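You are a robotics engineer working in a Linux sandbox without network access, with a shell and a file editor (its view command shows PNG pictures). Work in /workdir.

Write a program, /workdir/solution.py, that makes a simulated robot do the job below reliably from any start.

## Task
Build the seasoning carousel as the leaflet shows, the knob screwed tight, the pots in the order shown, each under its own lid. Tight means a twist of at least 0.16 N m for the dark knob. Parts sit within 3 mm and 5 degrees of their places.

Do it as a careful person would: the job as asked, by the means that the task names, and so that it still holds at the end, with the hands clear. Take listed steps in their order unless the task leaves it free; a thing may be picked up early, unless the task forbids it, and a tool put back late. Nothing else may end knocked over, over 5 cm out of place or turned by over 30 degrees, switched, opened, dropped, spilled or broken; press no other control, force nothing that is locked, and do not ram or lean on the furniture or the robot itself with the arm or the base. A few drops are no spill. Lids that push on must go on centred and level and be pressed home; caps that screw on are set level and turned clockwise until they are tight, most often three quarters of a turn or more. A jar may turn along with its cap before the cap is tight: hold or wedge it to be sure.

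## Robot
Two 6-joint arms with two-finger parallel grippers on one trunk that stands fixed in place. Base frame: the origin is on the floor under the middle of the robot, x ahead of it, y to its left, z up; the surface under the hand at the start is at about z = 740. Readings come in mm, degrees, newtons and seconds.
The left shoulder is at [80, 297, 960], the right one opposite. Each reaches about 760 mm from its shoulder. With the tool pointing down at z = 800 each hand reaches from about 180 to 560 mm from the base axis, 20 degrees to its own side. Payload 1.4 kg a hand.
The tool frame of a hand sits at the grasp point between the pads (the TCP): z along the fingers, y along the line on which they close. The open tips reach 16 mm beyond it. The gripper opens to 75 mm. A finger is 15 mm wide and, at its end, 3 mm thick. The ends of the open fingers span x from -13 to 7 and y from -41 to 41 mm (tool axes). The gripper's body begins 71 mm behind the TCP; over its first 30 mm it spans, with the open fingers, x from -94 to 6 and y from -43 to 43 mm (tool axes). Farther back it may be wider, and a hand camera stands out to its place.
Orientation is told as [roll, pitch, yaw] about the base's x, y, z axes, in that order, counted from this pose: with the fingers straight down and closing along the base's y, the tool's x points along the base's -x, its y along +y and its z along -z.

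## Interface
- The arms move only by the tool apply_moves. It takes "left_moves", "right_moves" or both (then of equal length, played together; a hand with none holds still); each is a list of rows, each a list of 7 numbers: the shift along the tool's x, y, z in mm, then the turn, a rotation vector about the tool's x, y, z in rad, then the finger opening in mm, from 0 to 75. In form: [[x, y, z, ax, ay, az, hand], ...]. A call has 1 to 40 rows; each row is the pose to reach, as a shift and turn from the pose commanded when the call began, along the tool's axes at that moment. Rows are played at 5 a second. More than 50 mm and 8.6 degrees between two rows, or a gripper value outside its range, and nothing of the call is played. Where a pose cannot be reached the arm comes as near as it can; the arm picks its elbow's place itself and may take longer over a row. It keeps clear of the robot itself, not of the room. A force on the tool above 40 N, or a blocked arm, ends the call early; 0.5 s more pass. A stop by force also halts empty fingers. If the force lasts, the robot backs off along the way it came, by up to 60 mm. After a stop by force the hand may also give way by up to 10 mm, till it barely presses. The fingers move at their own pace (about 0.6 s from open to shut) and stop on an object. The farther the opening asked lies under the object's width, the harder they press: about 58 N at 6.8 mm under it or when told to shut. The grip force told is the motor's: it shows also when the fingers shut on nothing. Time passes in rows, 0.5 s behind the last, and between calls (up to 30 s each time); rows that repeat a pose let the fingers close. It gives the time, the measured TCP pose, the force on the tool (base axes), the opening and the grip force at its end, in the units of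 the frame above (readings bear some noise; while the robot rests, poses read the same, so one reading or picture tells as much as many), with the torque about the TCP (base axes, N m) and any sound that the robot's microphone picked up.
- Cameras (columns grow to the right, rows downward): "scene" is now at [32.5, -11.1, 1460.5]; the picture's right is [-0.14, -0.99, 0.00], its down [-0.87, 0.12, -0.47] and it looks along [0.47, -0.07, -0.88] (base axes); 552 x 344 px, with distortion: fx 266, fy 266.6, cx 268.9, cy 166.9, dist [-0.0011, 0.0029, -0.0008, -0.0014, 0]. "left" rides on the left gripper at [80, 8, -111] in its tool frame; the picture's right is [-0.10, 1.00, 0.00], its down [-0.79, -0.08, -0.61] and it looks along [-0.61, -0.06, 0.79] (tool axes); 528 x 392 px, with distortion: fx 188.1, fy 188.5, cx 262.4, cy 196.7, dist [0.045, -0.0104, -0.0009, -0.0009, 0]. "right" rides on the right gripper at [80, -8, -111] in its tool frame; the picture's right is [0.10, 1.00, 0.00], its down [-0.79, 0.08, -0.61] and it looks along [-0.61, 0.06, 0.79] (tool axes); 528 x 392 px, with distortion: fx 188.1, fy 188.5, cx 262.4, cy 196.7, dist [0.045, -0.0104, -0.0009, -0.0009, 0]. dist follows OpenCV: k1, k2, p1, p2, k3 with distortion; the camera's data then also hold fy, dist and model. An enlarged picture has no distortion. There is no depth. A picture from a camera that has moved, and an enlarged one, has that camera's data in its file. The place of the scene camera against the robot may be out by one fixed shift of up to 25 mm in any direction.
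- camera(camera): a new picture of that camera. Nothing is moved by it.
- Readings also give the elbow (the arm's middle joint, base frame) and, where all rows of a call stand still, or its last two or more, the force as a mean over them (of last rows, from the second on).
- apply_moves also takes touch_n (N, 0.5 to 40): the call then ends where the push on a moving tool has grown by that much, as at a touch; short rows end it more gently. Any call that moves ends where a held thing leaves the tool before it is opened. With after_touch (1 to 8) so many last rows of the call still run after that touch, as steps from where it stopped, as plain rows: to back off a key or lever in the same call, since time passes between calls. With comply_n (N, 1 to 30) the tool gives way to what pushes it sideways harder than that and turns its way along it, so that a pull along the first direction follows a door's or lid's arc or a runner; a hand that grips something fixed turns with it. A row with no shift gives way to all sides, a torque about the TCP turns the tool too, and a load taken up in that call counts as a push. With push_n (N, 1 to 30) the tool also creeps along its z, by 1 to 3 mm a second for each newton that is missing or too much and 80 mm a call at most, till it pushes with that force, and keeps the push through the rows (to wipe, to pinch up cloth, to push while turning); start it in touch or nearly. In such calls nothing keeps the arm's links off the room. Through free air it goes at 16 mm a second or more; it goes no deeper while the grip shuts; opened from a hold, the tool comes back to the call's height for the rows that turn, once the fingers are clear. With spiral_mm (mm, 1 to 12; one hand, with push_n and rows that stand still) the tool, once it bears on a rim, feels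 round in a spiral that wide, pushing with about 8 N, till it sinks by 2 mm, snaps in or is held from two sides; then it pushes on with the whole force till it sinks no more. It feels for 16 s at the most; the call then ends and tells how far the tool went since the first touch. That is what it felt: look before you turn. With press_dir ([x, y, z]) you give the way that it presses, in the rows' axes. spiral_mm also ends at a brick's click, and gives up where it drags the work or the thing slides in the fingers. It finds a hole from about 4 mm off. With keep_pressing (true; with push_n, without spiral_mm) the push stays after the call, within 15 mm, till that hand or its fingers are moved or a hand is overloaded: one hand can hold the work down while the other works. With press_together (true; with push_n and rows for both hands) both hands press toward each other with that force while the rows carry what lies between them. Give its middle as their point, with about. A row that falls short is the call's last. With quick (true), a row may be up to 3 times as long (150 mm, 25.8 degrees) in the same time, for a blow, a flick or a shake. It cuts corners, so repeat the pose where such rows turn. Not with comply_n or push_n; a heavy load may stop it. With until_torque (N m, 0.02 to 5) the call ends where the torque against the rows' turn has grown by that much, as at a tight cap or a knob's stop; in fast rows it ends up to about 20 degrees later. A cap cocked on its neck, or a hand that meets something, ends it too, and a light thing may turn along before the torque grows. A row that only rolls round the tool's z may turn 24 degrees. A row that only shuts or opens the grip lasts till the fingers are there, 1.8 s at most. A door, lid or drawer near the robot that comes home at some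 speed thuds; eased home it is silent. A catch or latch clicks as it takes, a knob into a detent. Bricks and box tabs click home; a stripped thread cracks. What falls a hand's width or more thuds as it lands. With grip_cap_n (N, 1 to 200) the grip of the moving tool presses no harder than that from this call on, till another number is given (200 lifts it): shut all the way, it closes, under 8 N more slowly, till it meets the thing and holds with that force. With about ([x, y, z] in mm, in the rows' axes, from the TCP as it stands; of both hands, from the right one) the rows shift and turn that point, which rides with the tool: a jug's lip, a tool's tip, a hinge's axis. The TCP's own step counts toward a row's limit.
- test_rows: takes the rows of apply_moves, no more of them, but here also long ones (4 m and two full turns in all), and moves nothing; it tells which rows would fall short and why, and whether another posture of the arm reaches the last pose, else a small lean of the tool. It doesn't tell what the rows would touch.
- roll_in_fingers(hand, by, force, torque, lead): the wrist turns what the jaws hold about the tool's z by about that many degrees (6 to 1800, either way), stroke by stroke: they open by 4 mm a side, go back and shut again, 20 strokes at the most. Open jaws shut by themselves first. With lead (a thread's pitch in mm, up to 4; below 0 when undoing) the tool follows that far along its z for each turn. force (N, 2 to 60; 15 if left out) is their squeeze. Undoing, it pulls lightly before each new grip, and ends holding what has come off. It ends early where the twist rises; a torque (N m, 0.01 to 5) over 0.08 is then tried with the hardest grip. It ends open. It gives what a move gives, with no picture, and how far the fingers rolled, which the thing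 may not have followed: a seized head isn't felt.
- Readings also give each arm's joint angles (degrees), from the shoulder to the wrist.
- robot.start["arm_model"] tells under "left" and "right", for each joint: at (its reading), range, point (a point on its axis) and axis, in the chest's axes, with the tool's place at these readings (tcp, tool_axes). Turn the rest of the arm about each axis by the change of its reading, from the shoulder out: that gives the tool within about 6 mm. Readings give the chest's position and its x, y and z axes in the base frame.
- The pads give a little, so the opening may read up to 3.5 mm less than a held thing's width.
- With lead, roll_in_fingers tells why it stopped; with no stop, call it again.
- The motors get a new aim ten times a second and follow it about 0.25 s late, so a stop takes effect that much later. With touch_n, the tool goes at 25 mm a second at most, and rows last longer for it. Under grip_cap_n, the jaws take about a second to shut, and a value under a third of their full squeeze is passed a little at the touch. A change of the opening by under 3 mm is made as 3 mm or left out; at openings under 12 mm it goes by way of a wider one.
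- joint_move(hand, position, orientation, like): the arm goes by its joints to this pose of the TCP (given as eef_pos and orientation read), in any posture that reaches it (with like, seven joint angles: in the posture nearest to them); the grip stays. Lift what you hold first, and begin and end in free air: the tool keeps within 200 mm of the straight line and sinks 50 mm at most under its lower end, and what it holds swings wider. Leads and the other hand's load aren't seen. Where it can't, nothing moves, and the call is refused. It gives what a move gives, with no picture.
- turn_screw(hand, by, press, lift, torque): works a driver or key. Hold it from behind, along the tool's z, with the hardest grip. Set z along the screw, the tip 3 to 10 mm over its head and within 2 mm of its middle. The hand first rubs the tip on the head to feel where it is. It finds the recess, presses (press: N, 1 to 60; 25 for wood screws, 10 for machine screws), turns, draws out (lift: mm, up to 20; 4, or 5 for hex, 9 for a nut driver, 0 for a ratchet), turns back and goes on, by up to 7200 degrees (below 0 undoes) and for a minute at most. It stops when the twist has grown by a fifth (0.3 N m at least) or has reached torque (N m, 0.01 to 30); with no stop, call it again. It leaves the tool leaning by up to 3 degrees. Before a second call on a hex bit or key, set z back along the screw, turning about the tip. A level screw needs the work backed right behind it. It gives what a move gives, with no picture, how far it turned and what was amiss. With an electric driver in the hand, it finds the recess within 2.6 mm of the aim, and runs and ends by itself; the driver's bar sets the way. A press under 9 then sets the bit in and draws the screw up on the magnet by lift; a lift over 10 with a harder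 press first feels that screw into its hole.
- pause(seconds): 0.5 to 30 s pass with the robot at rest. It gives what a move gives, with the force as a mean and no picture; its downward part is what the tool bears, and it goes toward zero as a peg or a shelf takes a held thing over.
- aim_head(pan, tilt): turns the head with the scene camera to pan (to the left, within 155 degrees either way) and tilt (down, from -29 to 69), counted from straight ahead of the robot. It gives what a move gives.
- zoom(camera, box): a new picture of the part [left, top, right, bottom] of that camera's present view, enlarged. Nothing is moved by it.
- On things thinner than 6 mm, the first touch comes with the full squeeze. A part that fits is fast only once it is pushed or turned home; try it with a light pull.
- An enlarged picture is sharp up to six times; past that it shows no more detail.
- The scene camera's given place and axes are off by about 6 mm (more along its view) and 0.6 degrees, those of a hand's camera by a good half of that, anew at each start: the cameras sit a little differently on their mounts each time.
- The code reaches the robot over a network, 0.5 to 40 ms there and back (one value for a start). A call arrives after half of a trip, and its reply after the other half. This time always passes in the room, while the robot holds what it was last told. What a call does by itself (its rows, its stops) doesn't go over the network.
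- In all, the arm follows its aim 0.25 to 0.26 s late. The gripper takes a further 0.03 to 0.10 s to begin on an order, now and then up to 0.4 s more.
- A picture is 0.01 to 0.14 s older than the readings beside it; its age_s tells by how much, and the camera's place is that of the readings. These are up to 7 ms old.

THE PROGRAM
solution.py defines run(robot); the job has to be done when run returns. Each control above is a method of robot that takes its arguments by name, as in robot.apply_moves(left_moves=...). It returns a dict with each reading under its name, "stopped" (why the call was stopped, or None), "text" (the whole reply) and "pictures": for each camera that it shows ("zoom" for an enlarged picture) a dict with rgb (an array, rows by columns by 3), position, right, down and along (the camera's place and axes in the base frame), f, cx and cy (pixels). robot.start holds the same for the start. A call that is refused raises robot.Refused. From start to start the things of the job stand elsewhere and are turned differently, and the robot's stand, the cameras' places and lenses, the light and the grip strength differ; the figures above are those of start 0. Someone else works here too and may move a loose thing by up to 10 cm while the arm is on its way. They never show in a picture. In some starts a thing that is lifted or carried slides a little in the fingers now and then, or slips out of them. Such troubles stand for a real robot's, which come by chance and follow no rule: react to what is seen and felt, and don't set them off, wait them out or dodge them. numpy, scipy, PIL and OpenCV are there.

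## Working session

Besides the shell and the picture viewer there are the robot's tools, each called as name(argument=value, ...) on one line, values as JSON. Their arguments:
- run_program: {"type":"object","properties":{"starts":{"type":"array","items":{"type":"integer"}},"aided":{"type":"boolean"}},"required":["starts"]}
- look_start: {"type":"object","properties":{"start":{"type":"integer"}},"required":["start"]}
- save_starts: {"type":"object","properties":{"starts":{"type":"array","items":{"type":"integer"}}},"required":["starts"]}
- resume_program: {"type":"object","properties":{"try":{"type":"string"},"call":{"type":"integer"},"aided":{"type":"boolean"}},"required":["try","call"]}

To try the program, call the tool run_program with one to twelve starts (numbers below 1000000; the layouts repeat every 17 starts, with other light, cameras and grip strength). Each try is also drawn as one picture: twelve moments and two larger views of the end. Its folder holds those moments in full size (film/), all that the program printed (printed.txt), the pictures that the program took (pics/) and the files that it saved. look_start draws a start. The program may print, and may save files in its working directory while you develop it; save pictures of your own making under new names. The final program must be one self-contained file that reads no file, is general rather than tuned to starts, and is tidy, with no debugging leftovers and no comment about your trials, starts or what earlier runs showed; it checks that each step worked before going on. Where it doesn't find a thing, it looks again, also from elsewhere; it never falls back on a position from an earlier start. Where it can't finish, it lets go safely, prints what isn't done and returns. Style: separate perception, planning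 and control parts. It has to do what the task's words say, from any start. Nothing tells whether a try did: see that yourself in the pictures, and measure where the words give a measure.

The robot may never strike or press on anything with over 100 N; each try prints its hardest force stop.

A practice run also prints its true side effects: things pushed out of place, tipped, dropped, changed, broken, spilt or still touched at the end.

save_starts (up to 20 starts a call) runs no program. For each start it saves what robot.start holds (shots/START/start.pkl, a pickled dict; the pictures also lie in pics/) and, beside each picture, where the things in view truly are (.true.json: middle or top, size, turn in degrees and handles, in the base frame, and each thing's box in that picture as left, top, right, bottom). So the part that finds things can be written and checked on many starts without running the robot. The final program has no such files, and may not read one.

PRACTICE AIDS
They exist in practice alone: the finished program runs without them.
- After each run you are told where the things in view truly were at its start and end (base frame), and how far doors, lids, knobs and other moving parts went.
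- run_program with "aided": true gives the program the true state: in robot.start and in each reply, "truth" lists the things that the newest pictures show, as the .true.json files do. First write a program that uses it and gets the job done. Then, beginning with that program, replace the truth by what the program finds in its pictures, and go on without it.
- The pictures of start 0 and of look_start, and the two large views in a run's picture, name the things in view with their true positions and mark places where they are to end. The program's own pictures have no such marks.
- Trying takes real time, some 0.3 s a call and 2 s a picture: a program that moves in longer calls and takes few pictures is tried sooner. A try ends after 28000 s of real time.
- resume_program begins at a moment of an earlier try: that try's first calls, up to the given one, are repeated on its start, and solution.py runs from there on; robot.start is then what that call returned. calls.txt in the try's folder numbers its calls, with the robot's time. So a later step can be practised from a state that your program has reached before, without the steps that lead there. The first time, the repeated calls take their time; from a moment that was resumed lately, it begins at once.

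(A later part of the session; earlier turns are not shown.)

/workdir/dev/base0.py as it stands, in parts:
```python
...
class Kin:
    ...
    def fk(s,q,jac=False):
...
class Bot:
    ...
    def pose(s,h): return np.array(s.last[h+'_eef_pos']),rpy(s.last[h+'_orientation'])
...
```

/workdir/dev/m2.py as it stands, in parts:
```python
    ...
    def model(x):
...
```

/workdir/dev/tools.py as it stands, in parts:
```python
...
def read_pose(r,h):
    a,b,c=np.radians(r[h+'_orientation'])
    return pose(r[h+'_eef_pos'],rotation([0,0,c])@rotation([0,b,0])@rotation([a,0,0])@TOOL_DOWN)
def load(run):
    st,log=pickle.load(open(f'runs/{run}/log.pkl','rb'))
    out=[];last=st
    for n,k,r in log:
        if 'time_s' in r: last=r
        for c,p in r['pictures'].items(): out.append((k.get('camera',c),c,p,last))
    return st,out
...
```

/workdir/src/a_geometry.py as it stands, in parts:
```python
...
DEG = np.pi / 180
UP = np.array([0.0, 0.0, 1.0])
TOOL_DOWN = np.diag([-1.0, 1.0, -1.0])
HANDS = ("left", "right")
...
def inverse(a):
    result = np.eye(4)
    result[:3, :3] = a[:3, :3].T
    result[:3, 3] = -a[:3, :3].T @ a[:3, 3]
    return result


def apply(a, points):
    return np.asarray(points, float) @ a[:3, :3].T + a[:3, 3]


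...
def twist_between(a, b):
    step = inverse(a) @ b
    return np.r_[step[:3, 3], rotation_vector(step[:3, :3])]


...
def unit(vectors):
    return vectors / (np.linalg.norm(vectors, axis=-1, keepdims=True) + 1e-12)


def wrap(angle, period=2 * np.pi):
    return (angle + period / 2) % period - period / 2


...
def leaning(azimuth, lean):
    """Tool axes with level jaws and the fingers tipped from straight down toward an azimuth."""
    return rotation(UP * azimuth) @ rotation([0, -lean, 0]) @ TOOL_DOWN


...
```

View /workdir/start0/pics/000_scene.png

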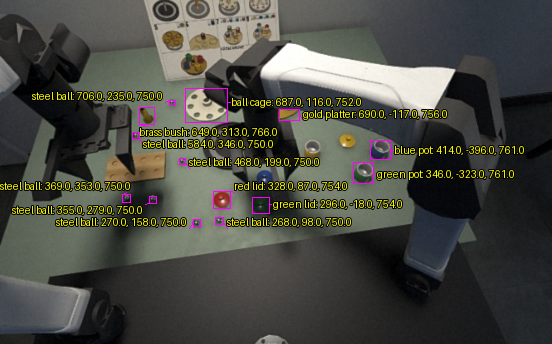

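```bash
cd /workdir; cat dev/m6.py; cat dev/m7.py; cat dev/e3.py; cat dev/e4.py; cat sheet.py; ls runs/007_start2/pics runs/003_start2/pics pics
```

```text
from tools import *
def localize(v,tool,B,wide):
    if wide:
        o=[visible_outline(v,b,[],8) for b in B];P=np.vstack([a for a,_ in o]);D=np.vstack([a for _,a in o])
        k=np.random.default_rng(0).permutation(len(P))[:200];P,D=P[k],D[k]
        eye=v.camera.pose;best=np.zeros(3)
        for span,st in(((8,8,6),(.8,.8,2)),((.8,.8,1.5),(.3,.3,.5))):
            G=best+np.array(list(itertools.product(*[np.arange(-a,a+.01,b) for a,b in zip(span,st)])))*DEG
            M=np.array([eye@pose(axes=rotation(g))@inverse(eye) for g in G]);s=edge_scores(v,P,D,M);best=G[s.argmax()];Mb=M[s.argmax()]
        tool.local=inverse(Mb)@tool.local
    return Fit([v],B,{tool:[15,15,15,.05,.05,.05]},reaches=(12,9,6,4,3,2,2) if wide else (5,3,2,2))
if __name__=='__main__':
  for run in sys.argv[1:]:
    st,V=load(run);out=[];ims=[];E={};t0=time.time()
    for h,c,p,r in V:
        if c not in HANDS or abs(r[h+'_orientation'][1])>50: continue
        rd=read_pose(r,h);tool=Body(rd@E.get(h,np.eye(4)));cam=Body(inverse(rd)@cam_pose(p),tool);v=View(p,cam)
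        for pc in hand_pieces(h,r[h+'_grip_width'])[:-2]: v.cover(apply(tool.pose,pc),4)
        B=map2();f=localize(v,tool,B,'009' not in run or h not in E)
        if f.agreement()>.5: E[h]=inverse(rd)@tool.pose
        tw=twist_between(rd,tool.pose)
        if '009' in run: print(h,'%.2f'%f.agreement(),rd[:3,3],tool.position-rd[:3,3],tw[3:]/DEG,np.sqrt(np.diag(f.spread(tool)))[:3])
        else: print('%.2f'%f.agreement(),end=' ')
        out.append((h,r[h+'_joint angles'],rd,tool.pose,f.agreement(),f.spread(tool),cam.local))
        ims.append(draw(v,B,1.3))
    print(time.time()-t0)
    pickle.dump((st['arm_model'],out),open(f'dev/loc_{run}.pkl','wb'))
    mosaic([ims[0],ims[-1]],2,'pics/a.png')
from tools import *
from base0 import Kin
def feats(K,q,rd,which):
    p,R,J,P=K.fk(q,True);A=J[3:].T
    Jt=np.vstack([R.T@J[:3],R.T@J[3:]])
    def world(point): return np.vstack([np.hstack([R.T,R.T@np.array([np.cross(e,p-point) for e in np.eye(3)]).T]),np.hstack([np.zeros((3,3)),R.T])])
    cols=[];sig=[];names=[]
    def add(M,s,n): cols.append(M);sig.extend(s);names.extend([n]*len(s))
    add(Jt,[3*DEG]*6,'off')
    add(np.eye(6),[4,4,4]+[(.4 if 'toolrot' not in which else 3)*DEG]*3,'tool')
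    if 'base' in which: add(world(P[0]),[5,5,5]+[1*DEG]*3,'base')
    if 'sag' in which:
        # gravity torque with rough masses
        pts=[(P[1]+P[2])/2,(P[2]+P[3])/2,P[3],P[4],p-R[:,2]*90-R[:,0]*44];m=[1.4,1.0,.45,.4,.7];first=[1,2,2,3,5]
        tau=np.array([sum(mm*9.81e-3*A[j]@np.cross(c-P[j],-UP) for c,mm,f in zip(pts,m,first) if j<=f) for j in range(6)])
        add((Jt*tau)[:,1:],np.array([.2,.2,.5,.5,.5])*DEG,'sag')
    if 'gain' in which: add(Jt*(q-np.radians([15,30,85,45,90,0])),[.02]*6,'gain')
    if 'link' in which:
        for j in range(1,6):
            add(world(P[j])@np.kron(np.eye(2),np.c_[A[j],unit(np.cross(A[j],P[j]-P[j-1]+[1e-3,0,0])),np.cross(A[j],unit(np.cross(A[j],P[j]-P[j-1]+[1e-3,0,0])))]),[1,1,1]+[.3*DEG]*3,'link')
    return np.hstack(cols),np.array(sig),names
data={}
for run in ('007_start2','008_start2','009_start2','008_start19'):
    am,out=pickle.load(open(f'dev/loc_{run}.pkl','rb'))
    for h,q,rd,tr,ag,cov,_ in out[::6 if '009' in run else 1]:
        if ag>.7: data.setdefault((run.split('_')[1],h),[]).append((Kin(am[h],np.array([0,0,960.])),np.radians(np.array(q)[[0,1,3,4,5,6]]),rd,twist_between(rd,tr),cov))
for which in ([],['toolrot'],['base'],['base','toolrot'],['base','sag'],['base','gain'],['base','sag','toolrot'],['base','sag','gain','toolrot'],['base','sag','link','toolrot']):
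    print(which)
    for key,D in data.items():
        Fs=[feats(K,q,rd,which) for K,q,rd,_,_ in D];sig=Fs[0][1]
        Ws=[]
        for (K,q,rd,y,cov),(F,_,_) in zip(D,Fs):
            Ws.append(np.linalg.inv(cov+np.diag(np.array([.4,.4,.4,.08*DEG,.08*DEG,.08*DEG])**2)+(F[:,:6]*np.array([.12,0,0,0,.1,.1])*DEG)@(F[:,:6]*np.array([.12,0,0,0,.1,.1])*DEG).T))
        def solve(ix):
            H=np.diag(1/sig**2)+sum(Fs[i][0].T@Ws[i]@Fs[i][0] for i in ix)
            return np.linalg.solve(H,sum(Fs[i][0].T@Ws[i]@D[i][3] for i in ix))
        res=np.array([D[i][3]-Fs[i][0]@solve([j for j in range(len(D)) if j!=i]) for i in range(len(D))])
        th=solve(range(len(D)));nm=Fs[0][2]
        print('  ',key,len(D),'loo rms',np.sqrt((res**2).mean(0))/np.r_[1,1,1,DEG,DEG,DEG])
        if which in(['base','sag','gain','toolrot'],['base','sag']):
            for n in dict.fromkeys(nm):
                t=th[[i for i,x in enumerate(nm) if x==n]]
                print('       ',n,t/(np.r_[1,1,1,DEG,DEG,DEG] if n in('tool','base') else .01 if n=='gain' else DEG))
def run(robot):
    b=Bot(robot)
    b.call('aim_head',pan=0,tilt=55)
    c=b.call('camera',camera='scene')['pictures']['scene']
    for P in ([563,-42,770],[392,20,766],[687,155,752],[740,-167,756],[425,-205,754],[340,-307,761],[680,300,760],[480,230,745]):
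        r=zoom_at(b,'scene',c,P,6 if P[0] not in (740,) else 4.5)
        print(P,[t['name'] for t in r['truth']][-3:])
    h='right'
    for p,R,T in (([520,-100,850],leanR(30,25),[563,-42,800]),([560,-80,810],leanR(0,45),[563,-42,800]),([395,0,810],leanR(45,35),[392,20,766]),([430,-205,790],leanR(15,35),[425,-205,754]),([690,-180,830],leanR(12,48),[740,-167,760])):
        if p[0]==560: continue
        b.rel(h,[0,0,900-b.cmd[h][0][2]]) if b.cmd[h][0][0]<600 else None
        b.to(h,[p[0],p[1],900],R); b.to(h,p,R); b.show(h)
        r=b.call('camera',camera=h); c=r['pictures'][h]
        print([(t['name'],t['centre'],t['size']) for t in r['truth'] if t['name'][:5] not in('steel','brass','ball ','gold ','red p','red l','green')])
        zoom_at(b,h,c,T,3)
    b.to(h,[400,-100,950],leanR(0,0))
    h='left'
    for p,R,T in (([640,310,810],leanR(0,40),[680,300,760]),([650,170,810],leanR(-12,42),[687,155,760])):
        b.to(h,[p[0]-50,p[1],900],R); b.to(h,p,R); b.show(h)
        r=b.call('camera',camera=h); c=r['pictures'][h]
        print([(t['name'],t['centre'],t['size']) for t in r['truth'] if t['name'][:5] not in('steel','brass','ball ','gold ','red p','red l','green')])
        zoom_at(b,h,c,T,3)
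    b.save()
import time
def run(robot):
    t0=time.time()
    b=Bot(robot)
    b.call('aim_head',pan=-40,tilt=25)
    allt={}
    def note(r):
        for t in r['truth']: allt[(t['name'],tuple(t['centre']))]=t
    jm(b,'left',[420,400,1000],leanR(-40,60)); jm(b,'right',[420,-400,1000],leanR(-50,60))
    note(b.call('camera',camera='left'));note(b.call('camera',camera='right'))
    b.call('aim_head',pan=-60,tilt=60)
    note(b.call('camera',camera='scene'))
    b.call('aim_head',pan=60,tilt=60)
    note(b.call('camera',camera='scene'))
    b.call('aim_head',pan=140,tilt=0)
    note(b.call('camera',camera='scene'))
    for t in allt.values():
        if t['name'][:5] not in('steel','brass','ball ','gold ','red p','red l','green'): print(t)
    print(time.time()-t0)
    jm(b,'left',[266,452,955],leanR(0,0));jm(b,'right',[266,-452,955],leanR(0,0))
    rng=np.random.default_rng(1)
    for h,sg in (('right',-1),('left',1)):
        K=Kin(robot.start['arm_model'][h],np.array([0,0,960.]))
        n=0
        while n<14:
            p=np.array([rng.uniform(280,620),sg*rng.uniform(-60,330),rng.uniform(860,930)])
            az=np.degrees(np.arctan2(p[1]-300*sg,p[0]-60))
            R=leanR(az+rng.uniform(-15,15),rng.uniform(0,35),rng.uniform(-30,30))
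            q,e=K.ik(p,R,K.at)
            if e>0.1 or q[2]<0.5: continue
            n+=1
            b.to(h,p,R,hold=2)
            b.call('camera',camera=h)
        b.to(h,[266,sg*452,955],leanR(0,0))
    b.call('aim_head',pan=0,tilt=55)
    b.call('camera',camera='scene')
    print(time.time()-t0,t0)
    b.save()
import sys
from PIL import Image, ImageDraw
# usage: sheet.py out cols scale files...
out,cols,scale=sys.argv[1],int(sys.argv[2]),float(sys.argv[3])
fs=sys.argv[4:]
ims=[Image.open(f).convert('RGB') for f in fs]
ims=[i.resize((int(i.width*scale),int(i.height*scale)),Image.LANCZOS) for i in ims]
w=max(i.width for i in ims);h=max(i.height for i in ims)
rows=(len(ims)+cols-1)//cols
S=Image.new('RGB',(w*cols,h*rows))
for k,i in enumerate(ims):
    ImageDraw.Draw(i).text((2,2),fs[k].split('/')[-1],fill=(255,255,0))
    S.paste(i,((k%cols)*w,(k//cols)*h))
S.save(out)
pics:
a.png
b.png
loc_007_start2.png
loc_008_start19.png
loc_008_start2.png
sheet0.png
sheet1.png

runs/003_start2/pics:
000_left.json
000_left.png
000_right.json
000_right.png
000_scene.json
000_scene.png
002_scene.json
002_scene.png
003_zoom.json
003_zoom.png
004_zoom.json
004_zoom.png
005_zoom.json
005_zoom.png
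006_zoom.json
006_zoom.png
007_zoom.json
007_zoom.png
009_scene.json
009_scene.png
010_zoom.json
010_zoom.png
011_zoom.json
011_zoom.png
012_zoom.json
012_zoom.png
013_zoom.json
013_zoom.png

runs/007_start2/pics:
000_left.json
000_left.png
000_right.json
000_right.png
000_scene.json
000_scene.png
002_scene.json
002_scene.png
003_zoom.json
003_zoom.png
004_zoom.json
004_zoom.png
005_zoom.json
005_zoom.png
006_zoom.json
006_zoom.png
007_zoom.json
007_zoom.png
008_zoom.json
008_zoom.png
009_zoom.json
009_zoom.png
010_zoom.json
010_zoom.png
015_right.json
015_right.png
016_zoom.json
016_zoom.png
020_right.json
020_right.png
021_zoom.json
021_zoom.png
026_right.json
026_right.png
027_zoom.json
027_zoom.png
032_right.json
032_right.png
033_zoom.json
033_zoom.png
038_left.json
038_left.png
039_zoom.json
039_zoom.png
042_left.json
042_left.png
043_zoom.json
043_zoom.png
```

```bash
cd /workdir; python -c "
import pickle,json
s=pickle.load(open('shots/2/start.pkl','rb'))
print([k for k in s])
print(json.dumps(s['arm_model']))
print(s['text'][:1500])
"; cat shots/2/pics/*scene*.true.json | head -c 1500; ls shots/2 shots/2/pics
```

```text
['stopped', 'text', 'time_s', 'left_eef_pos', 'left_orientation', 'left_force', 'left_torque', 'left_grip_width', 'left_finger_force', 'left_joint angles', 'left_elbow', 'right_eef_pos', 'right_orientation', 'right_force', 'right_torque', 'right_grip_width', 'right_finger_force', 'right_joint angles', 'right_elbow', 'chest position', 'chest axes', 'head pan, tilt', 'pictures', 'arm_model']
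{"left": {"at": [-31.15, 5.82, 0.0, 104.3, 70.92, 90.43, -31.07], "range": [[-148.0, 173.0], [-88.0, 118.0], [0.0, 0.0], [2.0, 175.0], [-88.0, 88.0], [2.0, 178.0], [-118.0, 118.0]], "point": [[60.0, 300.0, -40.9], [77.1, 310.3, 0.0], [77.1, 310.3, 0.0], [100.0, 324.2, 262.6], [314.6, 453.9, 234.7], [347.2, 473.6, 160.0], [312.7, 453.1, 125.4]], "axis": [[0.0, 0.0, -1.0], [-0.5173, 0.8558, 0.0], [0.0, 0.0, 0.0], [-0.5173, 0.8558, 0.0], [-0.5173, 0.8558, 0.0], [0.8556, 0.5173, -0.018], [0.0193, 0.0029, 0.9998]], "slides": [false, false, false, false, false, false, false], "tcp": [266.2, 452.6, -4.7], "tool_axes": [[-0.9998, -0.0014, 0.0193], [-0.0015, 1.0, -0.0029], [-0.0193, -0.0029, -0.9998]]}, "right": {"at": [-35.1, 4.87, 0.0, 99.11, 76.12, 90.98, -34.73], "range": [[-148.0, 173.0], [-88.0, 118.0], [0.0, 0.0], [2.0, 175.0], [-88.0, 88.0], [2.0, 178.0], [-118.0, 118.0]], "point": [[60.0, -300.0, -40.9], [76.4, -311.5, 0.0], [76.4, -311.5, 0.0], [94.7, -324.4, 263.0], [301.1, -469.4, 262.1], [333.3, -492.1, 188.0], [300.6, -469.8, 152.8]], "axis": [[0.0, 0.0, 1.0], [0.575, 0.8182, 0.0], [0.0, 0.0, 0.0], [0.575, 0.8182, 0.0], [0.575, 0.8182, 0.0], [-0.8182, 0.575, 0.0018], [-0.0113, -0.0129, -0.9999]], "slides": [false, false, false, false, false, false, false], "tcp": [255.1, -471.2, 22.3], "tool_axes": [[-0.9999, 0.0064, 0.0112], [0.0063, 0.9999, -0.013], [-0.0113, -0.0129, -0.9999]]}}
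time_s: 0.0
left_eef_pos: [266.4, 452.5, 955.3]
left_orientation: [-0.2, 1.1, 0.1]
left_force: [0.0, 0.0, 0.1]
left_torque: [0.01, 0.02, 0.01]
left_grip_width: 74.9
left_finger_force: 0.0
left_joint angles: [-31.2, 5.8, 0.0, 104.3, 70.9, 90.4, -31.1]
left_elbow: [100.0, 324.0, 1222.8]
right_eef_pos: [255.0, -471.4, 982.3]
right_orientation: [-0.7, 0.6, -0.4]
right_force: [-1.0, -0.1, -0.1]
right_torque: [0.01, 0.01, 0.03]
right_grip_width: 74.9
right_finger_force: 0.0
right_joint angles: [-35.1, 4.9, 0.0, 99.1, 76.1, 91.0, -34.7]
right_elbow: [94.8, -323.9, 1222.9]
chest position: [-0.0, 0.1, 959.9]
chest axes: [[1.0, -0.0004, 0.0], [0.0004, 1.0, 0.0], [0.0, 0.0, 1.0]]
head pan, tilt: [-0.3, 65.8]
{"time_s": 0.0, "things": [{"name": "brass bush", "centre": [392.0, 20.0, 766.0], "size": [32.0, 32.0, 53.0], "yaw": 109.0, "tilt": 0, "foot_top_z": [740.0, 793.0], "box": [251, 138, 263, 157]}, {"name": "ball cage", "centre": [687.0, 155.0, 752.0], "size": [149.0, 149.0, 23.0], "yaw": 18.0, "tilt": 0, "foot_top_z": [740.0, 763.0], "box": [188, 45, 237, 85]}, {"name": "steel ball", "centre": [352.0, 83.0, 750.0], "size": [20.0, 20.0, 20.0], "yaw": -128.0, "tilt": 0, "foot_top_z": [740.0, 760.0], "box": [228, 159, 236, 168]}, {"name": "steel ball", "centre": [358.0, 231.0, 750.0], "size": [20.0, 20.0, 20.0], "yaw": -20.0, "tilt": 0, "foot_top_z": [740.0, 760.0], "box": [169, 158, 178, 166]}, {"name": "steel ball", "centre": [457.0, 107.0, 750.0], "size": [20.0, 20.0, 20.0], "yaw": 94.0, "tilt": 0, "foot_top_z": [740.0, 760.0], "box": [221, 125, 228, 132]}, {"name": "steel ball", "centre": [548.0, 117.0, 750.0], "size": [20.0, 20.0, 20.0], "yaw": 70.0, "tilt": 0, "foot_top_z": [740.0, 760.0], "box": [219, 97, 226, 104]}, {"name": "steel ball", "centre": [401.0, 229.0, 750.0], "size":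 [20.0, 20.0, 20.0], "yaw": 18.0, "tilt": 0, "foot_top_z": [740.0, 760.0], "box": [173, 143, 180, 151]}, {"name": "steel ball", "centre": [449.0, 415.0, 750.0], "size": [20.0, 20.0, 20.0], "yaw": 44.0, "tilt": 0, "foot_top_z": [740.0, 760.0], "box": [105, 128, 113, 135]}, {"name": "steel ball", "centre": [481.0, 348.0, 750.0], "size": [20.0, 20.0, 20.0], "yaw": 88.0, "tilt": 0, "foot_top_z": [740.0,shots/2:
pics
start.pkl

shots/2/pics:
000_left.json
000_left.png
000_left.true.json
000_right.json
000_right.png
000_right.true.json
000_scene.json
000_scene.png
000_scene.true.json
```

```bash
cd /workdir; P=runs/007_start2/pics; python sheet.py pics/a.png 3 1 $P/002_scene.png $P/003_zoom.png $P/004_zoom.png $P/005_zoom.png $P/006_zoom.png $P/007_zoom.png $P/008_zoom.png $P/009_zoom.png $P/010_zoom.png;  python sheet.py pics/b.png 3 1 $P/015_right.png $P/016_zoom.png $P/020_right.png $P/021_zoom.png $P/026_right.png $P/032_right.png $P/038_left.png $P/039_zoom.png $P/042_left.png
```

```text
(no output)
```

View /workdir/pics/a.png

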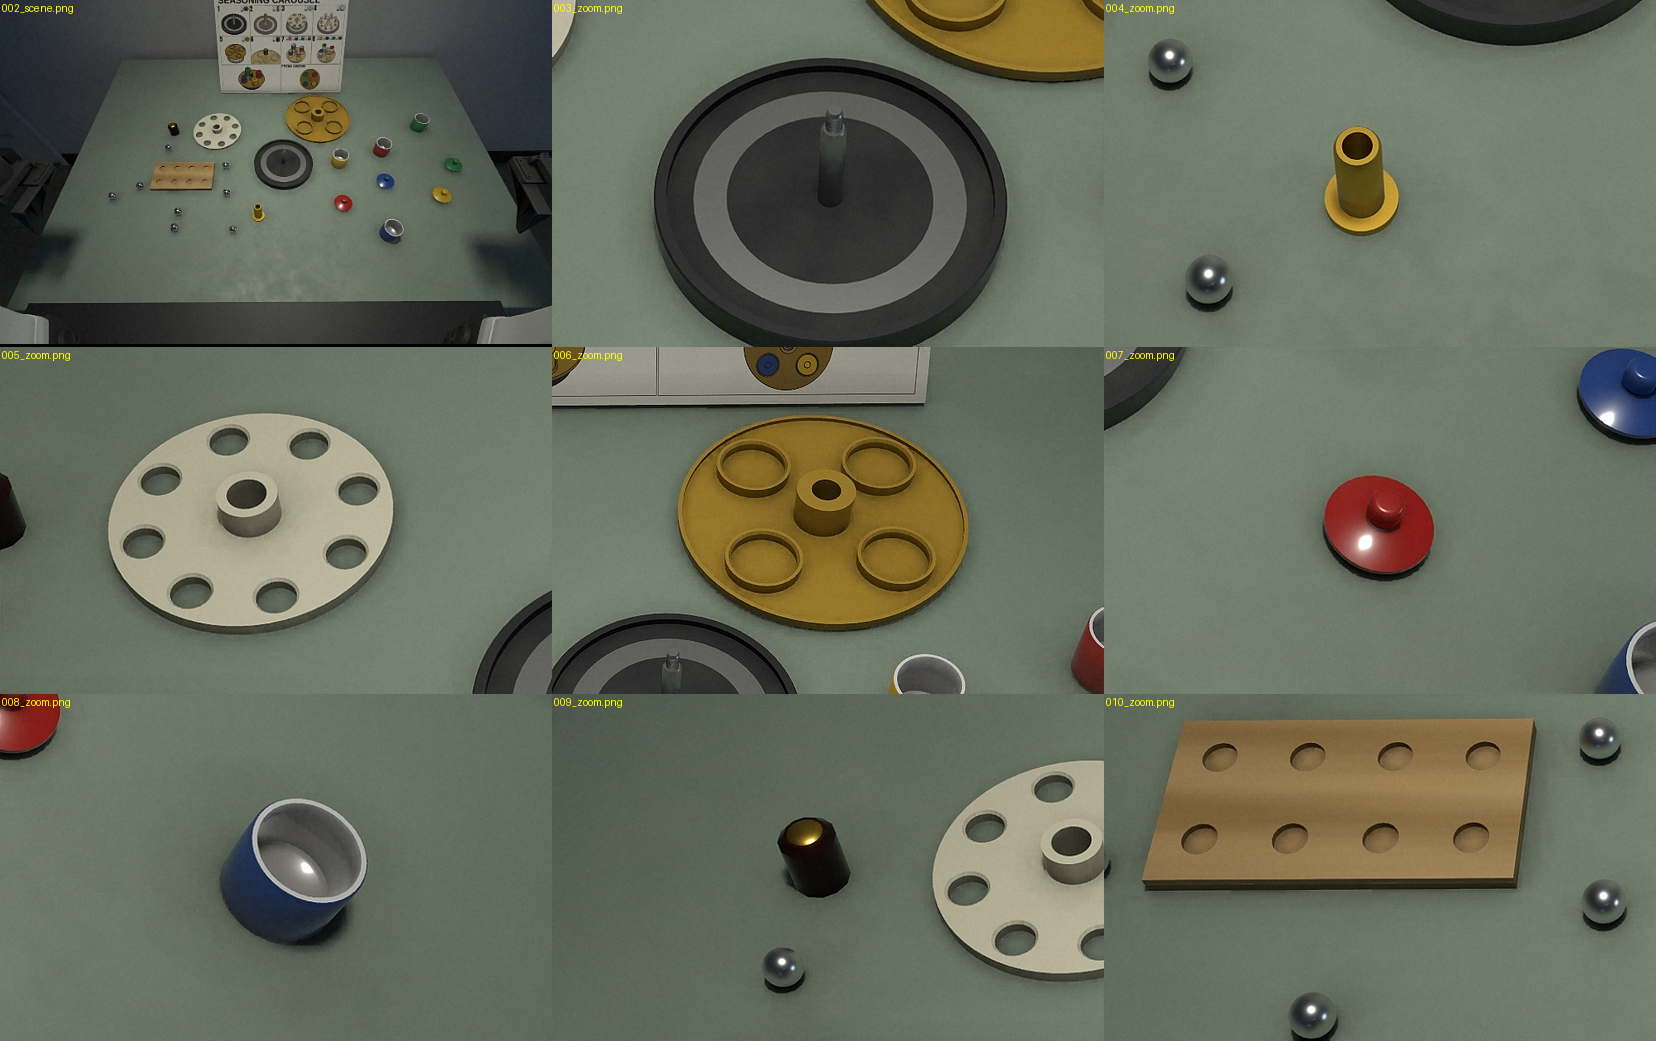

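View /workdir/pics/b.png

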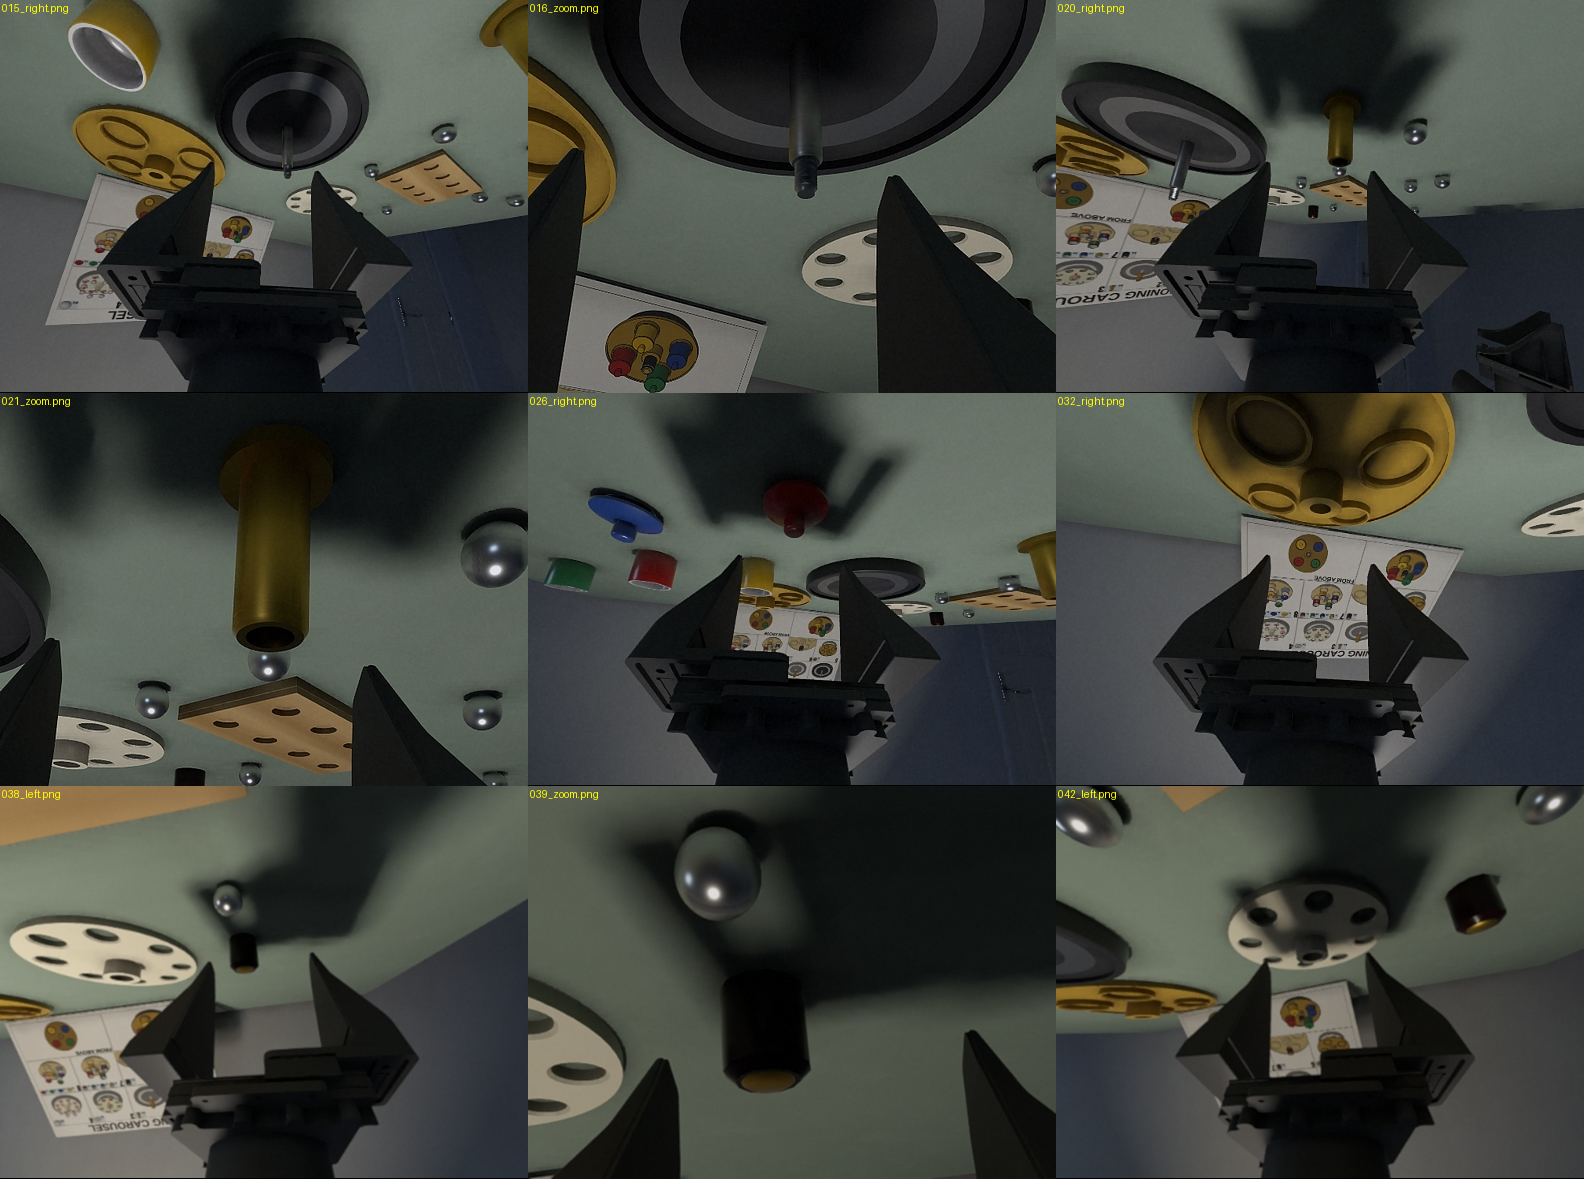

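```bash
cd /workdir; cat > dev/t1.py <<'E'
from tools import *
from base0 import Kin
for run in ('008_start2','008_start19','007_start2'):
    st,log=pickle.load(open(f'runs/{run}/log.pkl','rb'))
    for h in HANDS:
        K=Kin(st['arm_model'][h],np.array(st['chest position']));E=[]
        for n,k,r in log:
            if 'time_s' in r:
                p,R=K.fk(np.radians(np.array(r[h+'_joint angles'])[[0,1,3,4,5,6]]))
                E.append(twist_between(pose(p,R),read_pose(r,h))/np.r_[1,1,1,DEG,DEG,DEG])
        E=np.unique(np.round(E,1),axis=0);print(run,h,E.mean(0),E.std(0),np.abs(E).max(0))
import collections
A=collections.defaultdict(list)
for s in range(17):
    for f in glob.glob(f'shots/{s}/pics/*.true.json'):
        for t in json.load(open(f))['things']: A[t['name']].append(t['centre']+t['size']+t['foot_top_z'])
for k,v in A.items():
    v=np.array(v);print(k,v.min(0),v.max(0))
for s in range(17):
    st=pickle.load(open(f'shots/{s}/start.pkl','rb'));print(s,st['left_eef_pos'],st['left_orientation'],st['right_eef_pos'],st['right_orientation'],st['head pan, tilt'],st['chest position'])
E
python dev/t1.py
```

```text
008_start2 left [ 0.1 -0.1 -0.1 -0.  -0.   0. ] [0.3 0.2 0.2 0.1 0.  0.1] [0.7 0.5 0.6 0.1 0.1 0.1]
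008_start2 right [ 0.  -0.2 -0.2  0.   0.  -0. ] [0.2 0.2 0.2 0.1 0.  0.1] [0.5 0.7 0.6 0.1 0.1 0.1]
008_start19 left [-0.1 -0.1  0.1 -0.   0.   0. ] [0.3 0.3 0.2 0.1 0.1 0. ] [0.6 0.6 0.5 0.1 0.1 0.1]
008_start19 right [ 0.  -0.   0.1  0.  -0.   0. ] [0.3 0.3 0.3 0.  0.1 0. ] [0.7 0.6 0.6 0.1 0.1 0.1]
007_start2 left [-0. -0. -0. -0. -0.  0.] [0.3 0.3 0.2 0.1 0.  0. ] [0.7 0.7 0.5 0.1 0.1 0.1]
007_start2 right [-0.  -0.1 -0.1 -0.   0.   0. ] [0.3 0.2 0.2 0.1 0.1 0. ] [0.7 0.6 0.3 0.1 0.1 0.1]
brass bush [ 272. -181.  766.   32.   32.   53.  740.  793.] [729. 605. 766.  32.  32.  53. 740. 793.]
ball cage [641. -52. 752. 149. 149.  23. 740. 763.] [709. 424. 752. 149. 149.  23. 740. 763.]
steel ball [ 248. -255.  750.   20.   20.   20.  734.  760.] [778. 597. 756.  20.  20.  20. 744. 768.]
gold platter [ 639. -432.  756.  210.  210.   32.  740.  772.] [740.  67. 756. 210. 210.  32. 740. 772.]
red pot [ 244. -615.  761.   46.   46.   42.  740.  782.] [680. -58. 761.  46.  46.  42. 740. 782.]
red lid [ 215. -660.  754.   48.   48.   28.  740.  768.] [697. 114. 754.  48.  48.  28. 740. 768.]
green pot [ 295. -484.  761.   46.   46.   42.  740.  782.] [698. 154. 761.  46.  46.  42. 740. 782.]
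green lid [ 254. -550.  754.   48.   48.   28.  740.  768.] [733. 231. 754.  48.  48.  28. 740. 768.]
blue pot [ 213. -604.  761.   46.   46.   42.  740.  782.] [685. -97. 761.  46.  46.  42. 740. 782.]
blue lid [ 350. -515.  754.   48.   48.   28.  740.  768.] [481.  44. 754.  48.  48.  28. 740. 768.]
yellow pot [ 652. -183.  761.   46.   46.   42.  740.  782.] [ 652. -183.  761.   46.   46.   42.  740.  782.]
0 [301.7, 253.4, 1008.5] [-0.7, -0.3, -0.1] [270.5, -32.1, 958.9] [1.2, -0.1, 0.1] [-8.0, 61.7] [0.1, -0.1, 960.0]
1 [341.0, 202.4, 957.5] [0.1, -0.7, -0.1] [322.6, -89.4, 958.1] [0.4, -0.6, 0.3] [4.2, 59.2] [-0.1, -0.0, 960.0]
2 [266.4, 452.5, 955.3] [-0.2, 1.1, 0.1] [255.0, -471.4, 982.3] [-0.7, 0.6, -0.4] [-0.3, 65.8] [-0.0, 0.1, 959.9]
3 [275.4, 440.5, 956.5] [0.4, 0.4, 0.1] [335.9, -208.3, 958.2] [0.8, -0.7, -0.1] [-14.5, 62.3] [-0.2, -0.2, 959.9]
4 [316.3, 278.1, 957.1] [-0.2, -0.6, -0.2] [270.2, -49.2, 1005.1] [0.0, -0.6, -0.1] [-1.3, 62.1] [-0.0, 0.1, 959.9]
5 [281.5, 430.0, 954.2] [0.8, 1.0, 0.0] [237.1, -492.6, 1017.8] [-0.8, 0.2, -0.2] [-4.8, 67.0] [0.0, -0.0, 959.9]
6 [307.8, 375.8, 954.8] [0.7, 0.8, 0.3] [277.7, -327.3, 1028.3] [0.7, -0.4, 0.7] [-17.9, 57.7] [0.1, 0.2, 959.9]
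7 [264.0, 48.5, 958.3] [0.6, 1.3, -0.5] [340.4, -260.0, 957.9] [0.8, -0.8, 0.2] [-17.3, 60.1] [-0.2, 0.2, 960.0]
8 [264.1, 454.5, 956.1] [-0.1, 1.1, 0.2] [304.4, -138.8, 958.3] [1.2, -0.5, 0.0] [0.2, 61.4] [0.2, -0.1, 960.1]
9 [334.5, 209.9, 978.2] [-0.4, -0.3, -0.3] [322.8, -85.7, 957.9] [-0.5, -0.2, 0.3] [0.1, 60.4] [-0.0, -0.1, 959.8]
10 [302.7, 386.3, 955.9] [1.0, 1.0, 0.4] [308.9, -245.0, 996.9] [0.7, -0.3, 0.0] [-25.0, 63.5] [0.1, 0.0, 960.0]
11 [308.5, 124.9, 1009.6] [-1.2, -0.2, -0.3] [354.7, -174.1, 958.3] [0.9, -0.5, 0.0] [-4.1, 58.6] [-0.1, -0.1, 960.0]
12 [279.6, 441.8, 956.1] [0.8, 0.7, 0.2] [330.0, -217.1, 957.7] [0.8, -0.5, 0.1] [4.1, 61.9] [-0.0, 0.0, 960.1]
13 [292.0, 373.7, 957.2] [0.3, -0.4, -0.8] [313.1, -356.9, 983.8] [-0.5, 1.0, -0.2] [20.6, 50.2] [0.0, 0.1, 960.2]
14 [285.7, 422.3, 954.5] [0.7, 1.2, 0.0] [322.7, -227.2, 957.5] [0.7, -0.4, 0.0] [-11.4, 51.0] [-0.0, -0.1, 960.0]
15 [373.5, 235.7, 958.4] [-0.9, -0.7, -0.1] [309.4, -113.1, 958.1] [-0.2, 1.1, 0.2] [0.9, 58.9] [0.1, 0.1, 959.9]
16 [330.6, 428.1, 958.0] [1.2, -0.9, 0.3] [311.6, -361.2, 953.7] [-0.8, 1.1, -0.2] [29.0, 61.1] [-0.1, 0.1, 960.0]
```

```bash
cd /workdir; cat runs/007_start2/pics/002_scene.json; echo; cat runs/007_start2/pics/008_zoom.json; echo; cat runs/007_start2/pics/021_zoom.json; echo; cat runs/007_start2/pics/020_right.json; cat dev/e1.py dev/e2.py dev/e5.py
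```

```text
{"position": [43.7, -0.0, 1470.2], "right": [0.0, -1.0, 0.0], "down": [-0.8201, 0.0, -0.5722], "along": [0.5722, 0.0, -0.8201], "f": 292.8, "cx": 268.9, "cy": 166.9, "fy": 293.5, "dist": [-0.0011, 0.0029, -0.0008, -0.0014, 0], "model": "radial", "age_s": 0.124}
{"position": [43.7, -0.0, 1470.2], "right": [0.0, -1.0, 0.0], "down": [-0.8201, 0.0, -0.5723], "along": [0.5723, 0.0, -0.8201], "f": 1749.4, "cx": -439.3, "cy": -205.9, "age_s": 0.127}
{"position": [309.5, -97.3, 857.1], "right": [-0.7644, 0.6426, -0.0519], "down": [0.1495, 0.2551, 0.9553], "along": [0.6271, 0.7225, -0.291], "f": 569.6, "cx": 205.1, "cy": 350.3, "age_s": 0.109}
{"position": [309.6, -97.3, 857.0], "right": [-0.7644, 0.6426, -0.0519], "down": [0.1495, 0.255, 0.9553], "along": [0.6271, 0.7226, -0.291], "f": 188.1, "cx": 262.4, "cy": 196.7, "fy": 188.5, "dist": [0.045, -0.0104, -0.0009, -0.0009, 0], "model": "radial", "age_s": 0.126}import time
def run(robot):
    b=Bot(robot)
    h='right'
    b.show(h)
    t=time.time()
    r=b.to(h,[400,-200,900],leanR(10,0)); b.show(h,'go'); print(r['text'],time.time()-t)
    r=b.call('pause',seconds=1); b.show(h,'pause')
    for d in ([1,0,0],[1,0,0],[1,0,0],[1,0,0],[2,0,0],[2,0,0],[-1,0,0],[-1,0,0],[-2,0,0],[-2,0,0],[-2,0,0],[-2,0,0],[-2,0,0],[0,2,0],[0,2,0],[0,2,0],[0,2,0],[0,-2,0],[0,-2,0],[0,-2,0],[0,-2,0],[0,-2,0],[0,0,2],[0,0,2],[0,0,2],[0,0,2],[0,0,2],[0,0,-2],[0,0,-2],[0,0,-2],[0,0,-2],[0,0,-2],[0,0,-2]):
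        b.rel(h,d); b.show(h,str(d))
    print(time.time()-t)
    b.save()
import time
def run(robot):
    b=Bot(robot)
    h='right'
    K=Kin(robot.start['arm_model'][h],np.array([0,0,960.]))
    p,R=np.array([500.,-120,860]),leanR(20,20)
    r=b.call('joint_move',hand=h,position=p.tolist(),orientation=to_rpy(R).tolist()); b.cmd[h]=(p,R); b.show(h,'jm'); print(r['text'])
    q0,e=K.ik(p,R,K.at); print(np.degrees(q0),e)
    st=np.radians([0.08,0.08,0.1,0.2,0.2,0.2])
    out=[]
    seq=list(range(1,16))+list(range(14,-16,-1))+list(range(-14,16))+[15,15,15,15]+[-15,15,-15,15,-15,-15,-15,0,0,0,10,0,10,0]
    for k in seq:
        q=q0+st*k
        b.to(h,*K.fk(q))
        qm,_=K.ik(*b.pose(h),q)
        out.append((q,qm,b.last[h+'_joint angles'],b.last[h+'_force'],b.last[h+'_torque']))
    pickle.dump(out,open('out.pkl','wb'))
    b.save()
def run(robot):
    b=Bot(robot)
    b.call('aim_head',pan=0,tilt=50)
    c=b.call('camera',camera='scene')['pictures']['scene']
    h='right'
    K=Kin(robot.start['arm_model'][h],np.array([0,0,960.]))
    p=np.array([430.,-60,1000]);ray=p-c['position'];ray/=np.linalg.norm(ray)
    a=np.cross(ray,[0,0,1]);a/=np.linalg.norm(a);bb=np.cross(ray,a)
    def best(kind,sg):
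        out=[]
        for t in np.radians(np.arange(0,360,10)):
            z=a*np.cos(t)+bb*np.sin(t)
            R=np.c_[np.cross(sg*ray,z),sg*ray,z] if kind=='y' else np.c_[sg*ray,np.cross(z,sg*ray),z]
            q,e=K.ik(p,R,np.radians([20,20,100,0,90,0]))
            if e<.1: out.append((np.min(np.minimum(q-K.rng[:,0],K.rng[:,1]-q)),t,R))
        return max(out,key=lambda x:x[0])[2] if out else None
    for kind,sg,w in (('y',1,75),('y',-1,20),('x',1,75),('x',-1,40)):
        R=best(kind,sg)
        if R is None: print('none',kind,sg);continue
        try: jm(b,h,p,R)
        except robot.Refused as e: print(e);continue
        b.rel(h,[0,0,0],opening=w,hold=4);b.show(h,kind)
        zoom_at(b,'scene',c,p-R[:,2]*90,2);zoom_at(b,'scene',c,p-R[:,2]*20,6)
    jm(b,h,[500,-110,900],leanR(22,22))
    b.rel(h,[0,0,0],opening=75,hold=4)
    rng=np.random.default_rng(0)
    for k in range(24):
        d=rng.normal(size=3)*(0.05 if k<6 else 1.5 if k<14 else 6)
        b.to(h,np.array([500,-110,870])+d,leanR(22,22)@rv(rng.normal(size=3)*(0 if k<14 else .03)),hold=k%2*2)
        b.call('camera',camera=h)
    b.save()
```

```bash
cd /workdir; python - <<'E'
import pickle
for s in range(17):
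    st=pickle.load(open(f'shots/{s}/start.pkl','rb'));print(s,[(c,p['f'],p['rgb'].shape[:2]) for c,p in st['pictures'].items()],st['pictures']['scene']['position'])
E
cat >> src/a_geometry.py <<'E'


def spins(axis, angles):
    """Rotation matrices about one axis, for an array of angles."""
    cross = np.cross(np.eye(3), axis)
    angles = np.asarray(angles)[..., None, None]
    return np.eye(3) + np.sin(angles) * cross + (1 - np.cos(angles)) * (cross @ cross)


def angle_about(axis, start, end):
    """The angle about an axis that takes one direction to another."""
    return np.arctan2(np.cross(start, end) @ axis, (start * end).sum(axis=-1) - (start @ axis) * (end @ axis))


class Kinematics:
    """An arm with a yaw joint, three parallel pitch joints, a wrist yaw and a roll.

    Joint angles and poses may come in arrays of any shape.
    """

    def __init__(self, model, chest):
        self.used = [k for k, axis in enumerate(model["axis"]) if np.any(axis)]
        self.rest = np.radians(model["at"])[self.used]
        self.limits = np.radians(model["range"])[self.used]
        self.points = apply(chest, np.array(model["point"])[self.used])
        self.axes = unit(np.array(model["axis"])[self.used]) @ chest[:3, :3].T
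        self.tool = chest @ pose(model["tcp"], np.transpose(model["tool_axes"]))
        self.wrist = self.points[5] + self.axes[5] * ((self.points[4] - self.points[5]) @ self.axes[5])
        self.upper_arm, self.forearm = np.diff(self.points[1:4], axis=0)
        self.straight = self.rest[2] - angle_about(self.axes[1], self.upper_arm, self.forearm)

    def links(self, joints):
        """How each link has moved from its place at rest."""
        result, motion = [], np.eye(4)
        for k, (point, axis) in enumerate(zip(self.points, self.axes)):
            step = np.zeros(joints.shape[:-1] + (4, 4))
            step[..., :3, :3] = spins(axis, joints[..., k] - self.rest[k])
            step[..., :3, 3] = point - step[..., :3, :3] @ point
            step[..., 3, 3] = 1
            motion = motion @ step
            result.append(motion)
        return np.stack(result, axis=-3)

    def forward(self, joints):
        return self.links(joints)[..., 5, :, :] @ self.tool

    def skeleton(self, joints):
        """A point on each joint's axis, and these axes."""
        links = self.links(joints)
        turns = links[..., :3, :3]
        return (turns @ self.points[..., None])[..., 0] + links[..., :3, 3], (turns @ self.axes[..., None])[..., 0]

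    def solve(self, tool):
        """Joint angles with the elbow up; for a pose out of reach the elbow comes out straight."""
        def moved(turn, vectors):
            return (turn @ vectors[..., None])[..., 0]
        axes, hub = self.axes, self.points[0]
        motion = tool @ inverse(self.tool)
        wrist = motion[..., :3, :3] @ self.wrist + motion[..., :3, 3] - hub
        yaw = angle_about(axes[0], np.cross(axes[1], UP), wrist)
        back = spins(axes[0], -yaw)
        turn, wrist = back @ motion[..., :3, :3], moved(back, wrist) + hub
        side = np.sign(np.cross(axes[1], axes[5]) @ axes[4])
        pitch = angle_about(axes[1], axes[4], side * np.cross(axes[1], turn @ axes[5]))
        turn = spins(axes[1], -pitch) @ turn
        swing = angle_about(axes[4], axes[5], turn @ axes[5])
        roll = angle_about(axes[5], axes[4], spins(axes[4], -swing) @ turn @ axes[4])
        span = wrist - spins(axes[1], pitch) @ (self.wrist - self.points[3]) - self.points[1]
        a, b = np.linalg.norm(self.upper_arm), np.linalg.norm(self.forearm)
        bend = np.arccos(np.clip(((span * span).sum(axis=-1) - a * a - b * b) / (2 * a * b), -1, 1))
        elbow = self.straight + bend - self.rest[2]
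        shoulder = angle_about(axes[1], self.upper_arm + spins(axes[1], elbow) @ self.forearm, span)
        return self.rest + np.stack([yaw, shoulder, elbow, wrap(pitch - shoulder - elbow), swing, roll], axis=-1)

    def slack(self, joints):
        """How far the nearest joint is from its end, or the elbow from straight."""
        room = np.minimum(joints - self.limits[:, 0], self.limits[:, 1] - joints).min(axis=-1)
        return np.minimum(room, joints[..., 2] - self.straight)
E
cat > dev/t2.py <<'E'
from tools import *
st=pickle.load(open('shots/2/start.pkl','rb'))
for h in HANDS:
    K=Kinematics(st['arm_model'][h],pose(st['chest position'],np.transpose(st['chest axes'])))
    rng=np.random.default_rng(0)
    q=np.radians(rng.uniform([-60,0,18,-60,40,-110],[90,85,130,85,140,110],(2000,6)))
    t=time.time();T=K.forward(q);q2=K.solve(T);print(time.time()-t)
    e=np.abs(q2-q).max(1)/DEG;print(K.straight/DEG,np.percentile(e,[50,90,95,100]),np.percentile(np.abs(K.forward(q2)-T)[:,:3,3].max(1),[50,90,100]))
    print(K.solve(K.forward(q[0]))-q[0], K.solve(pose([100,526*(1 if h=='left' else -1),1000],leaning(80*DEG*(1 if h=='left' else -1),0)))/DEG)
E
python dev/t2.py
```

```text
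0 [('scene', 266.0, (344, 552)), ('right', 188.1, (392, 528)), ('left', 188.1, (392, 528))] [  32.5  -11.1 1460.5]
1 [('scene', 263.1, (344, 552)), ('right', 188.1, (392, 528)), ('left', 188.1, (392, 528))] [  37.1    6.1 1463.9]
2 [('scene', 292.8, (344, 552)), ('right', 188.1, (392, 528)), ('left', 188.1, (392, 528))] [ 2.640e+01 -4.000e-01  1.455e+03]
3 [('scene', 218.7, (344, 552)), ('right', 188.1, (392, 528)), ('left', 188.1, (392, 528))] [  29.8  -19.5 1459.6]
4 [('scene', 285.1, (344, 552)), ('right', 188.1, (392, 528)), ('left', 188.1, (392, 528))] [  32.6   -1.8 1459.9]
5 [('scene', 251.8, (344, 552)), ('right', 188.1, (392, 528)), ('left', 188.1, (392, 528))] [  24.1   -5.9 1453.6]
6 [('scene', 278.7, (344, 552)), ('right', 188.1, (392, 528)), ('left', 188.1, (392, 528))] [  35.6  -26.3 1466.3]
7 [('scene', 254.0, (344, 552)), ('right', 188.1, (392, 528)), ('left', 188.1, (392, 528))] [  32.2  -24.4 1462.7]
8 [('scene', 279.9, (344, 552)), ('right', 188.1, (392, 528)), ('left', 188.1, (392, 528))] [3.3800e+01 3.0000e-01 1.4609e+03]
9 [('scene', 245.1, (344, 552)), ('right', 188.1, (392, 528)), ('left', 188.1, (392, 528))] [3.5400e+01 2.0000e-01 1.4623e+03]
10 [('scene', 280.7, (344, 552)), ('right', 188.1, (392, 528)), ('left', 188.1, (392, 528))] [  23.2  -32.3 1458.1]
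11 [('scene', 293.2, (344, 552)), ('right', 188.1, (392, 528)), ('left', 188.1, (392, 528))] [  38.    -6.1 1464.8]
12 [('scene', 282.6, (344, 552)), ('right', 188.1, (392, 528)), ('left', 188.1, (392, 528))] [  32.8    5.6 1460.2]
13 [('scene', 260.2, (344, 552)), ('right', 188.1, (392, 528)), ('left', 188.1, (392, 528))] [  44.4   33.9 1478.1]
14 [('scene', 244.8, (344, 552)), ('right', 188.1, (392, 528)), ('left', 188.1, (392, 528))] [  47.6  -18.9 1476.8]
15 [('scene', 268.6, (344, 552)), ('right', 188.1, (392, 528)), ('left', 188.1, (392, 528))] [3.7800e+01 1.3000e+00 1.4644e+03]
16 [('scene', 275.9, (344, 552)), ('right', 188.1, (392, 528)), ('left', 188.1, (392, 528))] [  24.3   38.9 1461.3]
0.009226083755493164
13.775730308718396 [0.01 0.02 0.03 0.15] [0.03 0.04 0.04]
[-0. -0.  0. -0.  0.  0.] [-80.02   0.37  99.66  79.97  90.    -0.01]
0.008703470230102539
13.771538869969408 [0.01 0.02 0.04 0.14] [0.02 0.03 0.03]
[ 0.  0. -0.  0. -0. -0.] [-79.93   0.41  99.62  79.97  90.     0.05]
```

```bash
cd /workdir; cat > dev/e6.py <<'E'
import pickle
def angles_of(T):
    m=T[:3,:3]@TOOL_DOWN
    return np.degrees([np.arctan2(m[2,1],m[2,2]),-np.arcsin(m[2,0]),np.arctan2(m[1,0],m[0,0])]).tolist()
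def run(robot):
    log=[]
    def call(n,**k):
        r=getattr(robot,n)(**k);log.append((n,k,r));return r
    def jm(h,T): return call('joint_move',hand=h,position=T[:3,3].tolist(),orientation=angles_of(T))
    for h,s in(('left',1),('right',-1)): jm(h,pose([100,526*s,1000],leaning(80*DEG*s,0)))
    call('aim_head',pan=0,tilt=55)
    p=call('camera',camera='scene')['pictures']['scene']
    for box in ([100,100,200,200],[100,100,150,300],[0,100,552,200],[-20,100,118,186]):
        try:
            z=call('zoom',camera='scene',box=box)['pictures']['zoom'];print(box,z['rgb'].shape,z['f'],z['cx'],z['cy'],p['f'])
        except robot.Refused as e: print(box,e)
E
cat src/a_geometry.py dev/e6.py > solution.py
```

```text
(no output)
```

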